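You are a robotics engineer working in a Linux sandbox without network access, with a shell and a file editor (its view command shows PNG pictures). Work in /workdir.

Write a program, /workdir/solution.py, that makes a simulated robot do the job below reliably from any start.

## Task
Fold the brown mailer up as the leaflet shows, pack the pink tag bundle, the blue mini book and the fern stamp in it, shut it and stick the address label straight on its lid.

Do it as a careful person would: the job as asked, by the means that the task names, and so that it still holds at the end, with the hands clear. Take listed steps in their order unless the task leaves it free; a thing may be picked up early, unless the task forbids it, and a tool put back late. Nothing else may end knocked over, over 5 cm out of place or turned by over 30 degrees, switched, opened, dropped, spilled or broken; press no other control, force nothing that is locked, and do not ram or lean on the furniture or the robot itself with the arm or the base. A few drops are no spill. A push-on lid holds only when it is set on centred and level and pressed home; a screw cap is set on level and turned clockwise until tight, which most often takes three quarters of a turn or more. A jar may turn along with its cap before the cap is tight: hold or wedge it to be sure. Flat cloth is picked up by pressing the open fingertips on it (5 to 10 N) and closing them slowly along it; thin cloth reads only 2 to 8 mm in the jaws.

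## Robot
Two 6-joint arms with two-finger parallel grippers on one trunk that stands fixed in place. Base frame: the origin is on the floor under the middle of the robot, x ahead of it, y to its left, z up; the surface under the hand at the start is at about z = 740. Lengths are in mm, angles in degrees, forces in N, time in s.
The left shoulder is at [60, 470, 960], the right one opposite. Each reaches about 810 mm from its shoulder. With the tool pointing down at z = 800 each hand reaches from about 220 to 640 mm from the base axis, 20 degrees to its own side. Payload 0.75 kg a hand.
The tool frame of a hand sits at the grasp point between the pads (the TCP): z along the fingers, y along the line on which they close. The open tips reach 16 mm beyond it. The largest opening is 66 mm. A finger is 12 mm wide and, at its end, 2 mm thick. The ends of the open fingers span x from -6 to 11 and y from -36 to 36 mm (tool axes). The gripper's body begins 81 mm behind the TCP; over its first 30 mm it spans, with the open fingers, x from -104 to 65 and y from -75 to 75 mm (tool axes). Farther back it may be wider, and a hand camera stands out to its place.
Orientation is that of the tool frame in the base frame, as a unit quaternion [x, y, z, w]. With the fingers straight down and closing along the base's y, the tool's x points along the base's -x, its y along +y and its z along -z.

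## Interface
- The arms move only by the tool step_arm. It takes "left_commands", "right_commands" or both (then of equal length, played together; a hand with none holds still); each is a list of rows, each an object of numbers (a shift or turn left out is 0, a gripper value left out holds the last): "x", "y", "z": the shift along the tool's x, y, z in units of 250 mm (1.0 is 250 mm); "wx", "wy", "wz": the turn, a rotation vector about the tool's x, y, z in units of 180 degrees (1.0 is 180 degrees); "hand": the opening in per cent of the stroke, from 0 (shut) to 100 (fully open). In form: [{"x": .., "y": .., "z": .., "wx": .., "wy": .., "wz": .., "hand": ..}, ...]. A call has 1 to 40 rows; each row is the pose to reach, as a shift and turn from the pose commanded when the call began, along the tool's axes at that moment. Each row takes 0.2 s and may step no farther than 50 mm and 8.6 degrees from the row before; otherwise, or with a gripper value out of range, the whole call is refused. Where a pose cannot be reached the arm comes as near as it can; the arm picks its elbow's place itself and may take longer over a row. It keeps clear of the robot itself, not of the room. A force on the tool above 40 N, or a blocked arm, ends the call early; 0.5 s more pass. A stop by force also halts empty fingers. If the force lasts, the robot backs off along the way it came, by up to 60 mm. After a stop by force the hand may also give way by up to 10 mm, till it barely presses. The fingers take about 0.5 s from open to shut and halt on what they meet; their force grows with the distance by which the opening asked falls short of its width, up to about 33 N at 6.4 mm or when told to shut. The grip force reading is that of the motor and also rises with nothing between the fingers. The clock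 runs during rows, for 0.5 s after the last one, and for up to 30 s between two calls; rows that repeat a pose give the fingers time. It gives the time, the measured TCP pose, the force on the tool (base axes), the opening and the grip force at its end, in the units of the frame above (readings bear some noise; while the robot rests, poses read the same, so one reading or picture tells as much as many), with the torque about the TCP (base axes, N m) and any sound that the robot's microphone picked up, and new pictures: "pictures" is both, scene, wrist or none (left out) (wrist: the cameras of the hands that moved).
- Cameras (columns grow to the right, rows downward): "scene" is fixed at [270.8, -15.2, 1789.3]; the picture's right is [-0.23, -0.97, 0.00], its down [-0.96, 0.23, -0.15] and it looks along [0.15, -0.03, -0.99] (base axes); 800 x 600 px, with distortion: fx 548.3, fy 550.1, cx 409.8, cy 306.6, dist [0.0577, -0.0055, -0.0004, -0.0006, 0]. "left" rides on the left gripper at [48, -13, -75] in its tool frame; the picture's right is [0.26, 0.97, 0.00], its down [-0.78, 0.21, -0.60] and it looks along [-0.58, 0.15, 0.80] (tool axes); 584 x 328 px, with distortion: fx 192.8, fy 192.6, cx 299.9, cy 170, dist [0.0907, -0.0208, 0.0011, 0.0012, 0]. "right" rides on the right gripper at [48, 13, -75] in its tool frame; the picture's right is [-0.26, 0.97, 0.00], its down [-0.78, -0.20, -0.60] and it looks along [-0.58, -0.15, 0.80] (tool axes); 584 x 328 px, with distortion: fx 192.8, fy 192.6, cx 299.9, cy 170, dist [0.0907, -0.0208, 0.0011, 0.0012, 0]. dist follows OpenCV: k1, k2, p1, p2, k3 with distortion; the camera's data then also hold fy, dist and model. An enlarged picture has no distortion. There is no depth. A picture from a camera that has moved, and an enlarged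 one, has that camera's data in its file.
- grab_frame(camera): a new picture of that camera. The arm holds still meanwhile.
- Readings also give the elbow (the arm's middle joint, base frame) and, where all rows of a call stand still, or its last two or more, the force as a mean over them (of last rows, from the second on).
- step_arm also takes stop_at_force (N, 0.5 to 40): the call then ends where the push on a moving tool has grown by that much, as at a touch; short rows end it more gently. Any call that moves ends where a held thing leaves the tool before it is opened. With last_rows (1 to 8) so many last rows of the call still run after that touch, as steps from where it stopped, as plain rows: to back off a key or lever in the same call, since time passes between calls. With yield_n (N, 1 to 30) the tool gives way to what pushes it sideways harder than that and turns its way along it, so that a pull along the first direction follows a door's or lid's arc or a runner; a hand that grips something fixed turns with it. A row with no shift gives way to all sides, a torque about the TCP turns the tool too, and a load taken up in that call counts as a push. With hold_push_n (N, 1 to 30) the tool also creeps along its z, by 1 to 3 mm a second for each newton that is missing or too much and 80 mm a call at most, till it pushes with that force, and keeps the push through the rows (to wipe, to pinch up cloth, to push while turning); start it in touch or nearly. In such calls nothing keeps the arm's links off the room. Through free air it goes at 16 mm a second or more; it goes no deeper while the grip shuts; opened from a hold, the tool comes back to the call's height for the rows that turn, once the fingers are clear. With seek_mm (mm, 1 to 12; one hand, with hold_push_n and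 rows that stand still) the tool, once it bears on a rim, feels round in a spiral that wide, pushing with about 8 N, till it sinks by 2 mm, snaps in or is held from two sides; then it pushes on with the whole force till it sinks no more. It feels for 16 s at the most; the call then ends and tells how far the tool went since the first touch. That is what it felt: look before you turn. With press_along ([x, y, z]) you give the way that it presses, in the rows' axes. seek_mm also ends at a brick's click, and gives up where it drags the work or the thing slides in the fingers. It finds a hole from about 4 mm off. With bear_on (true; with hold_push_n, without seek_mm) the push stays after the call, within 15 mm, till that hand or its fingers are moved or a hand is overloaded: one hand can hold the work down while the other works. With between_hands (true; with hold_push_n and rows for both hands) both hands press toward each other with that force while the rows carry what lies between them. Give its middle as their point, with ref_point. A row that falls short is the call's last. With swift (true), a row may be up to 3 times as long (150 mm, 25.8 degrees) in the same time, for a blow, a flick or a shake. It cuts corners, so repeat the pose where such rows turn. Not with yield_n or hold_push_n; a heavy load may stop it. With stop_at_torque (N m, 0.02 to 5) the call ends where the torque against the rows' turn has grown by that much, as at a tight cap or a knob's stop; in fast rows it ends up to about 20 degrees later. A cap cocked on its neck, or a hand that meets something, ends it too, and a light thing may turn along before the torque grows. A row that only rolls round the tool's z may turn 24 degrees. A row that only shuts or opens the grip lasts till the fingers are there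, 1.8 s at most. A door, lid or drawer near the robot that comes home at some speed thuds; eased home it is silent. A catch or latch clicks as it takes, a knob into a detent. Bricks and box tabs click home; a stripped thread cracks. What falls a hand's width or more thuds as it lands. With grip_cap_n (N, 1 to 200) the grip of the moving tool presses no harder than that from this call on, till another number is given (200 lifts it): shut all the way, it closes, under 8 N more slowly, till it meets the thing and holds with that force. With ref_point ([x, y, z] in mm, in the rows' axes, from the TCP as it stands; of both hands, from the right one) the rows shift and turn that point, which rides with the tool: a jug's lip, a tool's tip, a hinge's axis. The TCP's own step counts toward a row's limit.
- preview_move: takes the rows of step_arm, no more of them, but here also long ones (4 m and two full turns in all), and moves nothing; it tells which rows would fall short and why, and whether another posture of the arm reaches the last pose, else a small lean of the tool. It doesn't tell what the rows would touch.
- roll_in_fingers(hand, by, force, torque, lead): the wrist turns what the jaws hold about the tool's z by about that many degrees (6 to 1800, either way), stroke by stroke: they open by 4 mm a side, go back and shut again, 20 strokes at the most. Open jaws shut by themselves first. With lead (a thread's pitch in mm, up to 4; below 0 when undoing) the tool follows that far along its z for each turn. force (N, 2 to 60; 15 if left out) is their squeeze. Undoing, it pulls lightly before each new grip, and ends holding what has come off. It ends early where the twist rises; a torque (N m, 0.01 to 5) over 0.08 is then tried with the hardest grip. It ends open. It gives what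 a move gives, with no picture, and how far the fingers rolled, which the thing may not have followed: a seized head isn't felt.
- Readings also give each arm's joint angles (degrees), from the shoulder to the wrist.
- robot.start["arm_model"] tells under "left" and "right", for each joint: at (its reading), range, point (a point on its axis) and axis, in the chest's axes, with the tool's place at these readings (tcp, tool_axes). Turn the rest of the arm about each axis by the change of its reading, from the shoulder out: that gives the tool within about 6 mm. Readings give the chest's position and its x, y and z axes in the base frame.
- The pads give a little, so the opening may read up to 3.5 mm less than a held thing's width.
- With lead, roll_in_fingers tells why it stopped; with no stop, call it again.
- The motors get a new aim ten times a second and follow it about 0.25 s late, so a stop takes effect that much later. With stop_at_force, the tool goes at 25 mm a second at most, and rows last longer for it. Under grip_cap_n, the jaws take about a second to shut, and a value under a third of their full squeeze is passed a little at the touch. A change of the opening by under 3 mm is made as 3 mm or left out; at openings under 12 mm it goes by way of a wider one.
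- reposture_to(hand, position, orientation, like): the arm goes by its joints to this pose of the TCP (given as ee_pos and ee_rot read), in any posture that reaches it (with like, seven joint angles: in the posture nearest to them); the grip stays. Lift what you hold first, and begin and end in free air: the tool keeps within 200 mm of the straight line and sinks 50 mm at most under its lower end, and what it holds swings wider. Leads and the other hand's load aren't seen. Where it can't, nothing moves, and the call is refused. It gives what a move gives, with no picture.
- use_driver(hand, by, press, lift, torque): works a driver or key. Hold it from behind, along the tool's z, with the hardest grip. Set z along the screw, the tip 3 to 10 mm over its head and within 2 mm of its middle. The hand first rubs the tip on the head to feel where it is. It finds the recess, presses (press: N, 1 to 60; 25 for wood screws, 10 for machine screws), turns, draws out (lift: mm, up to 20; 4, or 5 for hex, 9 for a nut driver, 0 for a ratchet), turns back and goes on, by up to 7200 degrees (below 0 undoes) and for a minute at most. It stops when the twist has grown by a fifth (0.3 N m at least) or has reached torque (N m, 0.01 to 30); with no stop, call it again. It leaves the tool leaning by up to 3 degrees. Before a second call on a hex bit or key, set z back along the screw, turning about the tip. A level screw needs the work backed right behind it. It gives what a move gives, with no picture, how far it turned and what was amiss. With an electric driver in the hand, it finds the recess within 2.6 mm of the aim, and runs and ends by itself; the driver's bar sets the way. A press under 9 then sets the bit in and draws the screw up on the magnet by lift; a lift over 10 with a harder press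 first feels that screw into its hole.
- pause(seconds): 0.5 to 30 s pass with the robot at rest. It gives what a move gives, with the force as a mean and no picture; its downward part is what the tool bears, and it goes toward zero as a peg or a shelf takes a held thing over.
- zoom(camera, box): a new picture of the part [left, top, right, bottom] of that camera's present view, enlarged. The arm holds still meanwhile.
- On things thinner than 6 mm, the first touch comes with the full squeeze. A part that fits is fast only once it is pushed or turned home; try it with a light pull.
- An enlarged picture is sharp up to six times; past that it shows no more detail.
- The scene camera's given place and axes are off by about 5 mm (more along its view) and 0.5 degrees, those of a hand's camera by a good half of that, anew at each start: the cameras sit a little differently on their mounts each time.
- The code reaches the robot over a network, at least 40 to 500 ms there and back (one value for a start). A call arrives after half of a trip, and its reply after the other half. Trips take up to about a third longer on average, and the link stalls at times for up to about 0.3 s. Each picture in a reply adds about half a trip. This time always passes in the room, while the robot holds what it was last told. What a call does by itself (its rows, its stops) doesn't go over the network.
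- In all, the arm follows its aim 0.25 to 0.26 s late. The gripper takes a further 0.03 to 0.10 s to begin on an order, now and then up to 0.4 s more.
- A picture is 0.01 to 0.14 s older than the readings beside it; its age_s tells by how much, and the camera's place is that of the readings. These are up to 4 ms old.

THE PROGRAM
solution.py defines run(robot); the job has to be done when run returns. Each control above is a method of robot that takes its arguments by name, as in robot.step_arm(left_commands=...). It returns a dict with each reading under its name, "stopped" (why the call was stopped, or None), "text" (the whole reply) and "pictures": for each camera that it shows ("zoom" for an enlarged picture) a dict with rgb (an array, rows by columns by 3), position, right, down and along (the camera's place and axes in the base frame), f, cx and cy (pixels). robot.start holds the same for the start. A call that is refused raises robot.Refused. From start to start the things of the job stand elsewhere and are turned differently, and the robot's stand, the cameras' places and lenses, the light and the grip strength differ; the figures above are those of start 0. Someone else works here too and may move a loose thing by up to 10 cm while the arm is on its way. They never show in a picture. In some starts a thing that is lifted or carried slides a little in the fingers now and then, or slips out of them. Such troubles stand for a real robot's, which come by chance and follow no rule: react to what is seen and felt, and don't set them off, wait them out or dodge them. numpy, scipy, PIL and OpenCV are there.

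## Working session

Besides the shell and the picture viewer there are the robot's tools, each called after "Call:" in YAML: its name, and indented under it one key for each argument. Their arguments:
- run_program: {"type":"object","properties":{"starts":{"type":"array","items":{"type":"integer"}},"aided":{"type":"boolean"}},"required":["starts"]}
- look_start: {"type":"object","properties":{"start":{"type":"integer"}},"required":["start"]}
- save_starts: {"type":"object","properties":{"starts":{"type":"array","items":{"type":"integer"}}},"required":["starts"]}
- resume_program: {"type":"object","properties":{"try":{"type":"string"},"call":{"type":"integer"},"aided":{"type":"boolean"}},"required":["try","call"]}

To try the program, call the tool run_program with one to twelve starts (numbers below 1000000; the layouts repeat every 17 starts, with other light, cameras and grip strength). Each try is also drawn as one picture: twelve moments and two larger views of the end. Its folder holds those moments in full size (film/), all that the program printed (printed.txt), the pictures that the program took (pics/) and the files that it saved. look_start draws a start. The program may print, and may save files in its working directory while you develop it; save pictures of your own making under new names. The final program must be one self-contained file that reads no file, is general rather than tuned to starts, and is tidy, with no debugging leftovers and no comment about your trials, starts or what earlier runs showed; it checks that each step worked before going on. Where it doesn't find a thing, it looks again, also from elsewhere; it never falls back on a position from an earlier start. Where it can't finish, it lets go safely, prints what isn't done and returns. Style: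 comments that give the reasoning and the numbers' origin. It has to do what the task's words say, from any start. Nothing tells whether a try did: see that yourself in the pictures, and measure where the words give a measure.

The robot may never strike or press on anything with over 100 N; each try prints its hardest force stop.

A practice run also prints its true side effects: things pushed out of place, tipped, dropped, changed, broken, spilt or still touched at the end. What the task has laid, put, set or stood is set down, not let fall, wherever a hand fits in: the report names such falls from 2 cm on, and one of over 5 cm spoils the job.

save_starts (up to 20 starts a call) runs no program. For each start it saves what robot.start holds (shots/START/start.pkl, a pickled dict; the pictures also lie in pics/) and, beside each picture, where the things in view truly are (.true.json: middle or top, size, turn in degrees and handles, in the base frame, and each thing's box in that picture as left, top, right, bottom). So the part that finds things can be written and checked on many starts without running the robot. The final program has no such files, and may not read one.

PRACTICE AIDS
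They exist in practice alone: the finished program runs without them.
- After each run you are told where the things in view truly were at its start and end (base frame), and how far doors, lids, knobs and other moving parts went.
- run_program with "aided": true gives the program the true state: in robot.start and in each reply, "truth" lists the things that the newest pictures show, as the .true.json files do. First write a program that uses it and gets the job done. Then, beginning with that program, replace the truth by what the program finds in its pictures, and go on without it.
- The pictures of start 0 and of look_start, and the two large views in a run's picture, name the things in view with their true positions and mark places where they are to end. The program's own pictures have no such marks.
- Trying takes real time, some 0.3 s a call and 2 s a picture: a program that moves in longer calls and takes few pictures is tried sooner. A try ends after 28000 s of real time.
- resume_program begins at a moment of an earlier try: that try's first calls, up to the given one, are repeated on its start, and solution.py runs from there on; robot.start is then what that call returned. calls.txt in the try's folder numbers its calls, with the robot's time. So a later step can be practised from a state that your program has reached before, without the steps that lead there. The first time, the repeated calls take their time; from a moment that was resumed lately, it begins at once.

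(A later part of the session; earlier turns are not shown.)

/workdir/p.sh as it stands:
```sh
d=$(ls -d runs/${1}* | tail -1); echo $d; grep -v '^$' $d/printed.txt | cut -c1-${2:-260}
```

```bash
cd /workdir; sh p.sh 037 220 | sed 's/backearR=-13//; s/frontearR=-12//; s/wingL=3//; s/ F \[[^]]*\]//'
```

```text
runs/037_start16
  hook [-2.1  4.4 -0.6] [-1.1  4.2 -0.4] [-1.4  6.4 -0.6] [-4.2  4.1 -0.4]
398 hooked  back=84  front=87 frontearL=85  innerL=35 topL=11 @310,-5,741 y2 t0
404 look front=87 back=84 lid=-7 frontearL=85 backearL=76  innerL=13   @310,-5 y2 ? []
CHECKPOINT hooked call 404
414 straddle  tip [ -67. -133.   43.] err [ 0.  -0.2 -0.1] backearL=76 front=87 frontearL=85  innerL=13 @310,-6,742 y2 t0
416 grip 1.8  tip [ -67. -131.   43.] err [-0.5  1.2 -0.5] backearL=76 front=87 frontearL=85 frontearR=-3 innerL=13 @310,-6,742 y2 t0
422 front ear R  tip [-40. -57.  46.] err [-1.1 -1.2  0. ] back=83 backearL=76  front=85 frontearL=85 frontearR=143 innerL=13 @310,-6,742 y2 t0
426 dwell front=85 back=83 frontearL=85 backearL=76 innerL=13 frontearR=143  @310,-6 y2 ? ['lid', 'wing L', 'wing R', 'top R', 'inner R']
429 stood  tip [-19. -90.  43.] err [-0.4  0.1 -0.7] backearL=76  front=90 frontearL=85 frontearR=91 innerL=13 @311,-6,742 y2 t0
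434 front ear R front=87 back=83 lid=-6 frontearL=85 backearL=76  innerL=13 @311,-6 y2 ? ['front ear R', 'back ear R', 'outer R', 'top R', 'inner R']
441 behind  tip [  93. -134.   29.] err [ 0.2 -1.4 -0.8] backearL=76  frontearL=85 innerL=13 @311,-6,742 y2 t0
443 60  tip [  29. -121.   37.] err [ 2.7 -2.6 -0.7] backearL=76 backearR=50 frontearL=85 frontearR=85 innerL=13 @311,-6,743 y2 t1
445 125  tip [ 23. -71.  30.] err [ 0.8 -4.2 -3.1] back=77 backearL=76 backearR=118 frontearL=85 frontearR=85 innerL=13 @311,-6,742 y2 t0
450 back ear R front=87 back=77 lid=-6 frontearL=85 backearL=76 wingL=2 innerL=13 @311,-6 y2 ? ['front ear R', 'back ear R', 'outer R', 'top R', 'inner R']
456 straddle  tip [  33. -106.   55.] err [0.2 0.3 0.8] backearL=76 backearR=61 frontearL=85 frontearR=85 innerL=13 @311,-6,742 y2 t0
458 grip 1.8  tip [  34. -106.   56.] err [1.6 0.2 1.8] backearL=76 backearR=68 frontearL=85 frontearR=85 innerL=13 @311,-6,742 y2 t0
463 back ear R  tip [ 42. -56.  51.] err [ 1.9 -0.6  2.6] back=84 backearL=76 backearR=145 frontearL=85 frontearR=85 innerL=13 lid=-14 @311,-6,741 y2 t0
467 dwell front=88 back=84 lid=-14 frontearL=85 backearL=76 innerL=13 frontearR=85 backearR=145 @311,-6 y2 ? ['wing L', 'top R', 'inner R']
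473 stood  tip [ 18. -89.  47.] err [-0.6  0.5  0.9] back=92 backearL=76 backearR=91 frontearL=85 frontearR=85 innerL=13 @311,-6,741 y2 t0
477 back ear R front=89 back=93 lid=-9 frontearL=85 backearL=76 innerL=13 frontearR=85 backearR=90 @311,-6 y2 ? ['wing L', 'inner R']
481 look front=87 back=92 lid=-6 frontearL=85 frontearR=85 backearR=90 @311,-6 y2 ? ['back ear L', 'top L', 'inner L']
CHECKPOINT held call 481
488 under  tip [-33. 170.  54.] err [ 0.1  0.6 -0.6] back=92 backearR=90 frontearL=85 frontearR=85 innerL=36 topL=14 @311,-6,742 y2 t0
490 gripped 1.8  tip [-33. 193.  36.] err [-0.3 -1.8 -0.1] back=92 backearR=91 frontearL=85 frontearR=85 innerL=37 topL=16 @310,-6,742 y2 t0
492 raised  tip [-35. 162.  93.] err [-1.7  5.4 -3.3] back=89 backearR=91 frontearL=85 frontearR=85 innerL=28 outerL=38 topL=13 @310,-6,743 y3 t1
494 raised  tip [-33.  83. 118.] err [-0.2  1.   0.2] backearR=91 frontearL=89 frontearR=85 innerL=11 outerL=89 topL=4 @310,-7,742 y3 t0
501 curled front=86 back=90 lid=-7 outerL=48 topL=8 innerL=18 frontearR=85 backearR=91 @310,-7 y3 ? ['front ear L', 'back ear L', 'wing L']
CHECKPOINT raised call 501
504 2b  tip [-36. 126.  46.] err [-3.2  0.1 -1.4] backearL=89 backearR=91 frontearL=89 frontearR=85 innerL=18 outerL=87 topL=6 @310,-7,742 y3 t0
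506 2b  tip [-36.  70.  73.] err [-2.6 -2.1  2. ] back=92 backearL=90 backearR=101 frontearL=90 frontearR=85 innerL=47 outerL=90 topL=25 wingL=-4 @297,-20,741 y12 t0
508 2c (96, 52, 66, 100) 65.8  tip [-34.  64.  68.] err [-1.5 -1.5  2.2] back=92 backearL=90 backearR=101 frontearL=90 frontearR=85 innerL=63 outerL=90 topL=26 wingL=-3 @297,-20,741 y12 t0
510 2c (96, 48, 78, 80) 51.9  tip [-27.  67.  62.] err [ 6.2 -2.8  8.5] backearL=90 backearR=99 frontearL=90 frontearR=85 innerL=87 outerL=90 topL=26 wingL=-2 @302,-19,742 y9 t0
512 2c (96, 48, 84, 45) 37.2  tip [-21.  77.  61.] err [12.3 -4.1 11.4] backearL=90 backearR=98 frontearL=89 frontearR=85 innerL=108 outerL=87 topL=25 @305,-18,742 y7 t0
514 2c (96, 48, 89, 20) 26.4  tip [-14.  78.  64.] err [ 19.1 -11.2  15.6] backearL=89 backearR=95 frontearL=89 frontearR=85 innerL=120 outerL=87 topL=18 @309,-15,743 y5 t1
516 2c (91, 48, 89, 0) 25.3  tip [-15.  79.  65.] err [ 18.3 -11.8  17.5] backearL=90 backearR=95 frontearL=89 frontearR=85 innerL=121 outerL=87 topL=17 @308,-13,744 y5 t1
CHECKPOINT pinched call 516
518 down 20.7  tip [ 4. 84. 68.] err [18.2  4.6  5.4] backearL=90 backearR=89 frontearL=89 frontearR=85 innerL=127 outerL=88 outerR=2 topL=14 @318,-7,744 y-1 t2
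520 down 20.0  tip [ 6. 84. 64.] err [20.3  5.2  6.2] backearL=90 backearR=88 frontearL=89 frontearR=85 innerL=129 outerL=89 topL=14 @319,-7,742 y-2 t0
522 down 19.6  tip [ 6. 85. 62.] err [21.   5.6  9.2] backearL=90 backearR=88 frontearL=89 frontearR=85 innerL=131 outerL=89 topL=14 @319,-8,741 y-2 t0
524 down 18.7  tip [ 7. 85. 61.] err [21.3  5.7 13.4] backearL=90 backearR=88 frontearL=90 frontearR=85 innerL=132 outerL=89 topL=14 @319,-8,741 y-2 t0
526 hard 12.5  tip [10. 84. 71.] err [ 3.2 -1.1  9.8] backearL=90 backearR=88 frontearL=90 frontearR=85 innerL=135 outerL=90 outerR=3 topL=24 wingL=-3 @321,-7,746 y-3 t3
528 open  tip [ 9. 83. 71.] err [ 2.5 -1.4  9.8] backearL=89 backearR=88 frontearL=89 frontearR=85 innerL=114 outerL=85 outerR=3 topL=14 @321,-7,746 y-3 t3
532 strip front=85 back=92 lid=-5 outerL=82 topL=13 innerL=105 frontearR=85 backearR=86 @321,-6 y-3 ? ['front ear L', 'back ear L', 'wing L']
537 look front=86 back=85 frontearL=85 outerL=51 topL=12 innerL=80 frontearR=85 @321,-6 y-3 ? ['back ear L', 'back ear R']
CHECKPOINT stripL call 537
```

```bash
cd /workdir && ls && cat lib1.py
```

```text
__pycache__
dev.py
e1.py
e10.py
e11.py
e12.py
e13.py
e14.py
e15.py
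e16.py
e17.py
e18.py
e19.py
e2.py
e20.py
e21.py
e22.py
e3.py
e4.py
e5.py
e6.py
e7.py
e8.py
e9.py
exp_lib.py
fitarm.py
g.py
k.py
kin0.py
lib0.py
lib1.py
mk.sh
mock.py
p.sh
pics
runs
shots
solution.py
src
start0
t1.py
t2.py
t3.py
t4.py
t5.py
util.py
view

NONE=np.zeros(3)
def jaw(point,R,opening=100):
    return point+R[:,1]*np.sign(R[2,1])*opening*0.33
def natural(arm,p,tilt=62):
    d=p-arm.points[1]; return pointing(np.degrees(np.arctan2(d[1],d[0])),tilt)
class Bench:
    def __init__(s,bot,M,OFF): s.bot,s.M,s.OFF=bot,M,OFF; bot.M=M
    def at(s,arm,u,v,w): return s.M.at(u,arm.sign*v,w)
    def along(s,arm,u,v,w): return s.M.R@vec(u,arm.sign*v,w)
    def aim(s,arm,heading,tilt,roll=0): return s.M.R@pointing(arm.sign*heading,tilt,arm.sign*roll)
    def side(s,arm): return s.at(arm,-10,250,190)
    def enter(s,arm,R,opening,later=()):
        s.bot.swing(arm,s.side(arm),R,later); s.bot.move({arm:[(s.side(arm),R,opening)]})
    def leave(s,arm,*via):
        s.bot.move({arm:[(arm.pose()[0],None,None,NONE)]+[(p,) for p in via]+[(s.side(arm),)]})
    def look(s,tag='look'):
        T=state(s.bot,tag,s.M.folds)
        if T: s.M=Mailer(T.x+s.OFF[0],T.y+s.OFF[1],T.yaw+s.OFF[2],T.folds)
    def ck(s,name): save(s.bot,name,M=s.M,OFF=s.OFF)
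    def rep(s,tag,arm=None,cam='scene'): rep(s.bot,tag,s.M,arm,cam)
    def press(s,spots,force):
        bot=s.bot
        for arm,(p,R) in spots.items(): s.enter(arm,R,0,[(p,R)])
        low={arm:p+6*abs(R[2,0])*Z for arm,(p,R) in spots.items()}
        bot.move({arm:[(p+100*Z,),(p+8*Z,)] for arm,p in low.items()}); bot.settle(*spots)
        bot.move({arm:[(p-Z,),(None,None,None,-force*Z)] for arm,p in low.items()},step=4)
    def hold(s,arm,u,v,R=None,force=14):
        p=s.at(arm,u,v,CARD); s.press({arm:(p,natural(arm,p) if R is None else R)},force)
    def unhold(s,arm): s.leave(arm,arm.pose()[0]+100*Z)
    def drag(s,goal,spot=(98,116),orient=None):
        bot=s.bot
        for _ in range(4):
            M=s.M
            if max(abs(M.x-goal.x),abs(M.y-goal.y),3*abs(M.yaw-goal.yaw))<6: return
            pts={a:s.at(a,*spot,CARD) for a in bot.arms}
            s.press({a:(p,s.aim(a,*orient) if orient else natural(a,p)) for a,p in pts.items()},4)
            loc={a:M.local(a.pose()[0]) for a in bot.arms}; h={a:a.pose(a.aim)[0][2]-TABLE for a in bot.arms}
            mid=lambda t:Mailer(M.x+t*(goal.x-M.x),M.y+t*(goal.y-M.y),M.yaw+t*(goal.yaw-M.yaw))
            tgt={a:goal.at(*loc[a][:2],h[a]) for a in bot.arms}
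            f={a:2.0*unit(tgt[a]-M.at(*loc[a][:2],h[a]))-4*Z for a in bot.arms}
            bot.move({a:[(mid(t).at(*loc[a][:2],h[a]),None,None,f[a]) for t in (.02,.25,.5,.75,1)]+[()] for a in bot.arms},step=6)
            for k in range(4):
                err={a:(tgt[a]-a.pose()[0])*vec(1,1,0) for a in bot.arms}; print('  drag err',*err.values())
                if max(map(np.linalg.norm,err.values()))<3: break
                bot.move({a:[(a.pose(a.aim)[0]+err[a],),()] for a in bot.arms},step=4)
            bot.move({a:[(a.pose()[0],None,None,NONE),(a.pose()[0]+100*Z,),(s.side(a),)] for a in bot.arms})
            s.M=goal.copy(M.folds); s.look()
    def hook(s,arm,edge,d,rad,orient,top,spot,hold_orient,push=4.5,then=None):
        bot=s.bot; other=bot.arms[arm.sign>0]; err=lambda a=arm:a.pose()[0]-a.pose(a.aim)[0]; d0=d
        for attempt in range(6):
            R=s.aim(arm,*orient); d=s.along(arm,*d0,0); e=s.at(arm,*edge,0)-5*d; J=lambda p:jaw(p,R)
            s.hold(other,*spot,hold_orient and s.aim(other,*hold_orient),force=7); h=other.pose(other.aim)[0]
            s.enter(arm,R,100,[(J(e),R)])
            bot.move({arm:[(J(e+90*Z),),(J(e+8*Z),)]}); bot.settle(arm)
            bot.move({arm:[(J(e),None,None,-5*Z),()]},step=3); e0=err()
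            bot.move({other:[(None,None,None,-3*d-7*Z),(h-6*d,),(None,None,None,-(2+push)*d-9*Z),(),(None,None,None,-push*d-14*Z),()],arm:[(),(),(None,None,None,push*d-5*Z)]},step=1.5); e1=err()
            c=e+rad*d; out=lambda a:-d*cosd(a)+Z*sind(a)
            bot.move({arm:[(None,None,None,push*d+f*Z) for f in (-3,-2,-2,-2,-1,-1,0,1)]+[(J(c+.5*Z+(rad-.8)*out(a)),None,None,-push*out(a)) for a in range(3,top+1,3)]+[()],
                      other:[()]*8+[(None,None,None,-push*cosd(a)*d-14*Z) for a in range(3,top+1,3)]})
            ok=-err()@out(top)<12
            print('  hook',e0@s.M.R,e1@s.M.R,err()@s.M.R,err(other)@s.M.R); s.rep('hooked')
            if ok and then: return then(R)
            bot.move({arm:[(arm.pose()[0],None,None,NONE),(J(e-10*d+(rad*sind(top)+5)*Z),),(J(e-10*d+100*Z),)],other:[(other.pose()[0],None,None,-10*Z)]},step=12)
            s.leave(arm); s.unhold(other); s.look()
            if ok: return
        raise Failed('hook')
    def front(s,arm,other):
        bot=s.bot
        s.hook(arm,(-134,28),(1,0),72.5,(0,83,-90),48,(38,22),(-90,55,-90))
        s.hold(other,40,60,s.aim(other,-90,55,-90))
        R=s.aim(arm,0,80,-90); d=s.along(arm,1,0,0)
        def P(a,r,off=0): return s.at(arm,-61.5-r*cosd(a)-off*sind(a),45,1.5+r*sind(a)-off*cosd(a))
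        def Fo(a,r): return (1.5*(0.45*a+7)/r)*s.along(arm,sind(a),0,cosd(a))
        up=-R[:,2]
        bot.move({arm:[(jaw(P(19,80)+70*Z,R),R),(jaw(P(19,80)-12*up,R),)]})
        bot.move({arm:[(jaw(P(19,72)-12*up,R),None,None,d)]+[(jaw(P(a,72)-(12+(a-18)/8)*up,R),None,None,Fo(a,72)+d*max(0,1-a/90)) for a in range(24,85,6)]},step=6); s.rep('84',arm)
        bot.move({arm:[(jaw(P(a,55,2.5),R),None,None,Fo(a,55)) for a in list(range(95,141,9))+[144]]},step=10); s.rep('144',arm)
        bot.settle(arm); bot.link.pause(seconds=12); s.rep('dwell',arm)
        bot.move({arm:[(jaw(P(a,55,2.5),R),None,None,NONE) for a in range(135,69,-13)]},step=10)
        s.leave(arm,jaw(P(70,55,2.5),R)+70*Z); s.unhold(other); s.M.folds['front']=86; s.look('front up')
    def back(s,arm,other,lid=-30,top=159):
        bot=s.bot; n='wing '+'RL'[arm.sign>0]
        s.hook(arm,(200,145.2),(0,-1),63.5,(-90,68,-90),30,(200,20),None)
        s.hold(other,-15,45,s.aim(other,-90,66))
        def grip(wall,lid,wing,opening=0,r=38):
            Rs,ts=s.M.copy({'back':wall,'lid':lid,n:wing}).frames(); i=NAMES.index(n)
            R=Rs[i]@pointing(-90*arm.sign,0,-90*arm.sign)
            return Rs[i]@vec(200,arm.sign*(81.7+r),1.5+0.33*opening-1.5*(opening>0))+ts[i],R,opening
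        R=s.aim(arm,-90,42,-90); s.enter(arm,R,100,[grip(0,0,40),grip(70,0,0),grip(top,lid,0)]); J=lambda u,v,w:jaw(s.at(arm,u,v,w),R)
        bot.move({arm:[(J(200,160,70),),(J(200,155,8),)]}); bot.settle(arm)
        bot.move({arm:[(J(200,150,3.5),),(J(200,120,3.5),)]},step=5); s.rep('under',arm)
        bot.move({arm:[grip(0,0,38,100),grip(8,4,36,100),grip(16,8,30,100)]},step=8); s.rep('lifted',arm)
        bot.move({arm:[grip(16,8,30,o) for o in (80,60,40,25,12,0,0,0,0)]}); s.rep('gripped %.1f'%arm.width,arm)
        bot.move({arm:[grip(a,8-(a-16)/4,30-(a-16)*0.6) for a in range(20,77,8)]},step=12); s.rep('76',arm)
        s.unhold(other); s.hold(other,-30,205,s.aim(other,-90,72,-90),force=6)
        def push(a): return (1.5*(0.45*a+7)/73)*s.along(arm,-sind(a),0,cosd(a))-1.0*Z
        def G(a): k=(a-76)/(top-76); return grip(a,-7+(lid+7)*k,-6-4*k)
        bot.move({arm:[(*G(a),push(a)) for a in np.linspace(83,125,7)]},step=12); s.rep('125',arm)
        s.unhold(other); s.rep('free',arm)
        bot.move({arm:[(*G(a),push(a)) for a in np.linspace(130,top,5)]},step=12); s.rep('top',arm)
        bot.settle(arm); bot.link.pause(seconds=12); s.rep('dwell',arm); state(bot,'dwell',dict(back=top,lid=lid))
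        bot.move({arm:[(*G(a),NONE) for a in np.linspace(top-10,104,5)]},step=12); s.rep('86',arm)
        p,R,_=G(104); bot.move({arm:[(p,R,100),(),()]}); s.leave(arm,p-60*R[:,2])
        s.M.folds['back']=86; s.look('back up')
    def refront(s,arm,other,top=147):
        bot=s.bot
        s.hold(other,40,60,s.aim(other,-90,55,-90))
        R=s.aim(arm,0,80,-90)
        def P(a,r,off=0): return s.at(arm,-61.5-r*cosd(a)-off*sind(a),45,1.5+r*sind(a)-off*cosd(a))
        def Fo(a,r): return (1.5*(0.45*a+7)/r)*s.along(arm,sind(a),0,cosd(a))
        s.enter(arm,R,100,[(jaw(P(75,55,2.5),R),R)])
        bot.move({arm:[(jaw(P(75,55,2.5),R)+70*Z,),(jaw(P(75,55,2.5),R),)]})
        bot.move({arm:[(jaw(P(a,55,2.5),R),None,None,Fo(a,55)) for a in np.linspace(90,top,8)]},step=10)
        bot.settle(arm); bot.link.pause(seconds=12); s.rep('dwell',arm)
        bot.move({arm:[(jaw(P(a,55,2.5),R),None,None,NONE) for a in range(135,79,-11)]},step=10)
        s.leave(arm,jaw(P(80,55,2.5),R)+70*Z); s.unhold(other); s.M.folds['front']=86; s.look('front up')
    def ear_pose(s,arm,wall,a,lean,t,opening=0,h=42,r=43):
        n=wall+' ear '+'RL'[arm.sign>0]; e=1 if wall=='back' else -1; i=NAMES.index(n); sg=arm.sign
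        Rs,ts=s.M.copy({n:a,wall:lean}).frames()
        z=vec(-e*sind(t),-sg*cosd(t),0); x=vec(-e*cosd(t),sg*sind(t),0)
        return Rs[i]@vec(e*(61.5+h),sg*(89.7+r),1.5)+ts[i],Rs[i]@np.column_stack([x,np.cross(z,x),z]),opening
    def ear(s,arm,wall,dwell=12,keep=False):
        bot=s.bot; n=wall+' ear '+'RL'[arm.sign>0]; t,top,h=(53,144,45) if wall=='back' else (80,142,42); w0=s.M.folds[wall]
        a0=s.M.folds[n]+8; P=lambda a,o=0,w=None:s.ear_pose(arm,wall,a,w or w0+(85-w0)*np.clip((a-a0)/40,0,1),t,o,h)
        p,R,_=P(a0); s.enter(arm,R,55,[P(a) for a in (a0,100,top)])
        bot.move({arm:[(p-60*R[:,2]+60*Z,),(p-60*R[:,2],),(p-30*R[:,2],),(p,)]}); bot.settle(arm); s.rep('straddle',arm,arm.side)
        bot.move({arm:[P(a0,o) for o in (50,30,15,0,0,0)]}); s.rep('grip %.1f'%arm.width,arm,arm.side)
        bot.move({arm:[P(a) for a in np.linspace(a0+10,top,int((top-a0)/10))]},step=12); bot.settle(arm); s.rep(n,arm,arm.side)
        bot.link.pause(seconds=dwell); state(bot,'dwell',{**s.M.folds,n:top})
        bot.move({arm:[P(a) for a in np.linspace(top-10,90,6)]+[P(90,0,90)]},step=12); bot.settle(arm); bot.link.pause(seconds=5); s.rep('stood',arm,arm.side)
        s.M.folds[n]=88; s.M.folds[wall]=87
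        if keep: bot.move({arm:[(None,None,None,-6*Z),()]})
        else: s.drop(arm)
        s.look(n)
    def drop(s,arm):
        p,R=arm.pose(arm.aim); s.bot.move({arm:[(p,R,40,NONE),(),()]}); s.leave(arm,p-60*R[:,2],p-60*R[:,2]+60*Z)
    def back_ear(s,arm,top=125):
        bot=s.bot; n='back ear '+'RL'[arm.sign>0]; a0=s.M.folds[n]
        def P(a,off=4,back=0):
            hd,t,h=[np.interp(a,[0,60,90,140],v) for v in ([-105,-85,-80,-76],[38,38,37,35],[32,32,31,25])]
            R=s.aim(arm,hd,t); return s.M.copy({n:a}).point(n,61.5+h,arm.sign*(89.7+48),-off)-back*R[:,2],R
        def F(a): return 0.57*(0.45*a+7)/48*unit(P(a+1)[0]-P(a)[0])
        p,R=P(a0,16); s.enter(arm,R,0,[P(a) for a in (a0,60,top)])
        bot.move({arm:[(P(a0,16,70)[0]+40*Z,),P(a0,16,40),(p,)]}); bot.settle(arm); s.rep('behind',arm,arm.side)
        for part in ((0,30,45,60),(75,90,105,top)):
            bot.move({arm:[(*P(a),None,F(a)) for a in part]},step=8); s.rep('%d'%part[-1],arm,arm.side)
        bot.move({arm:[(*P(a),None,NONE) for a in np.linspace(top,50,6)]+[P(50,8,40)]},step=12)
        s.leave(arm); s.M.folds[n]=60; s.look(n)
    def strip(s,arm,other,hook=True):
        bot=s.bot; k='RL'[arm.sign>0]; spot=(0,62); ho=(-90,84,180)
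        def J(v,w,t): R=s.aim(arm,-90,t,-90); return jaw(s.at(arm,-33,v,w),R),R
        d=s.along(arm,0,-1,0)
        s.enter(arm,J(255,4,55)[1],100,[J(255,4,55),J(110,100,60)])
        bot.move({arm:[J(258,70,55),J(252,9,55) if hook else J(235,25,55)]}); bot.settle(arm)
        def G(outer,top,inner,opening=0,r=38):
            Rs,ts=s.M.copy({'outer '+k:outer,'top '+k:top,'inner '+k:inner}).frames(); i=NAMES.index('inner '+k)
            return Rs[i]@vec(-33,arm.sign*(173.1+r),1.5+0.33*opening-1.5*(opening>0))+ts[i],Rs[i]@pointing(-90*arm.sign,0,-90*arm.sign),opening
        bot.move({arm:[J(*p) for p in [(248,4,55),(228,5,55)]*hook+[(212,18,55)]]+[G(2,8,45,100)]},step=8); s.rep('under',arm,arm.side)
        bot.move({arm:[G(2,8,45,o) for o in (80,60,40,25,12,0,0,0,0)]}); s.rep('gripped %.1f'%arm.width,arm,arm.side)
        for part in ([(15,8,40),(30,8,33),(45,8,26)],[(60,8,19),(75,8,12),(91,8,5)]):
            bot.move({arm:[G(*f) for f in part]},step=10); s.rep('raised',arm,arm.side)
        bot.link.pause(seconds=6)
        bot.move({arm:[G(*f) for f in [(75,8,10),(55,8,15)]]},step=12)
        p,R,_=G(55,8,15); bot.move({arm:[(p,R,50),(),()]}); bot.move({arm:[(p-55*R[:,2],),(s.at(arm,-33,250,130),)]}); s.look('curled'); s.ck('raised')
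        s.roll(arm,other)
    def roll(s,arm,other):
        bot=s.bot; k='RL'[arm.sign>0]
        def U(v,w,tilt=55,o=100):
            R=s.aim(arm,-90,tilt,-90); return s.at(arm,-33,v,w)-R[:,1]*np.sign(R[2,1])*o*.33,R,o
        def D(v,w,tilt,o):
            R=s.aim(arm,-90,tilt,-90); return s.at(arm,-33,v,w)+R[:,1]*np.sign(R[:,1]@s.along(arm,0,-1,0))*o*.33,R,o
        bot.move({arm:[U(225,45,55,60),U(175,42,55,60)]})
        for path in ([U(146,45,55,60),U(130,57,55,80),U(112,63),U(99,66)],[U(95,80),U(86,90),U(70,97),U(45,90)]): bot.move({arm:path},step=8); s.rep('2b',arm,arm.side)
        for p in [(96,52,66,100),(96,48,78,80),(96,48,84,45),(96,48,89,20),(91,48,89,0)]: bot.move({arm:[D(*p),(),()]},step=6,grip_cap_n=10); s.rep('2c %s %.1f'%(p,arm.width),arm,arm.side)
        s.ck('pinched'); p,R=arm.pose()[0],arm.pose(arm.aim)[1]
        for dz,f in ((3,8),(8,13),(13,17),(18,17)):
            bot.move({arm:[(p-dz*Z,R,0,-f*Z),(),()]},step=3); s.rep('down %.1f'%arm.width,arm,arm.side)
        p=arm.pose()[0]
        bot.move({arm:[(p,R,0,NONE),(),(),(),()]},grip_cap_n=200); s.rep('hard %.1f'%arm.width,arm,arm.side)
        bot.move({arm:[(p,R,50),(),()]}); s.rep('open',arm,arm.side); s.leave(arm,p+90*Z)
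        s.M.folds.update({'outer '+k:90,'top '+k:90,'inner '+k:90}); s.look('strip')
    def seat(s,arm,other):
        bot=s.bot; k='RL'[arm.sign>0]; d=s.along(arm,0,-1,0)
        def D(u,w,tilt,o,v=95.5):
            R=s.aim(arm,-90,tilt,-90); return s.at(arm,u,v,w)+R[:,1]*np.sign(R[:,1]@d)*o*.33,R,o
        p,R=arm.pose()[0],arm.pose(arm.aim)[1]; bot.move({arm:[(p,R,20,NONE),(),()]},grip_cap_n=200)
        bot.move({arm:[D(-33,50,85,35),D(-33,58,60,45),D(-10,58,40,45),D(22,58,30,45)]},step=8); bot.settle(arm); s.rep('back',arm,arm.side)
        bot.move({arm:[(*D(22,51,30,45),d-3*Z),(*D(22,50,30,45),d-7*Z),()]},step=3); s.rep('pressed',arm,arm.side)
        def Q(v,w,tilt=52): R=s.aim(other,-90,tilt,180); return s.at(arm,-15,v,w)+6*R[:,0]*np.sign(R[:,0]@d),R
        bot.move({other:[(other.pose()[0],None,None,NONE),(other.pose()[0]+40*Z,),Q(-25,85,70),Q(20,88,60)]},step=12)
        bot.move({other:[Q(30,75,58),Q(36,52,54),Q(52,35),Q(72,27)]},step=8); s.rep('round',other,other.side)
        for push,press in ((3,7),(3,14),(8,14),(8,20),(14,20)):
            bot.move({other:[(*Q(85,26),None,-push*d),(),()],arm:[(*D(22,49,30,45),push*.7*d-press*Z),(),()]},step=4); s.rep('seat %d %d'%(push,press),arm,other.side)
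        bot.move({other:[(*Q(85,26),None,NONE),Q(60,35),Q(20,90,65)],arm:[(*D(22,52,30,45),NONE),(),D(22,70,30,45,115)]},step=8); s.rep('let go',arm,other.side)
        s.leave(arm); s.leave(other,other.pose()[0]+50*Z)
        s.M.folds.update({'outer '+k:90,'top '+k:90,'inner '+k:90}); s.look('strip')
```

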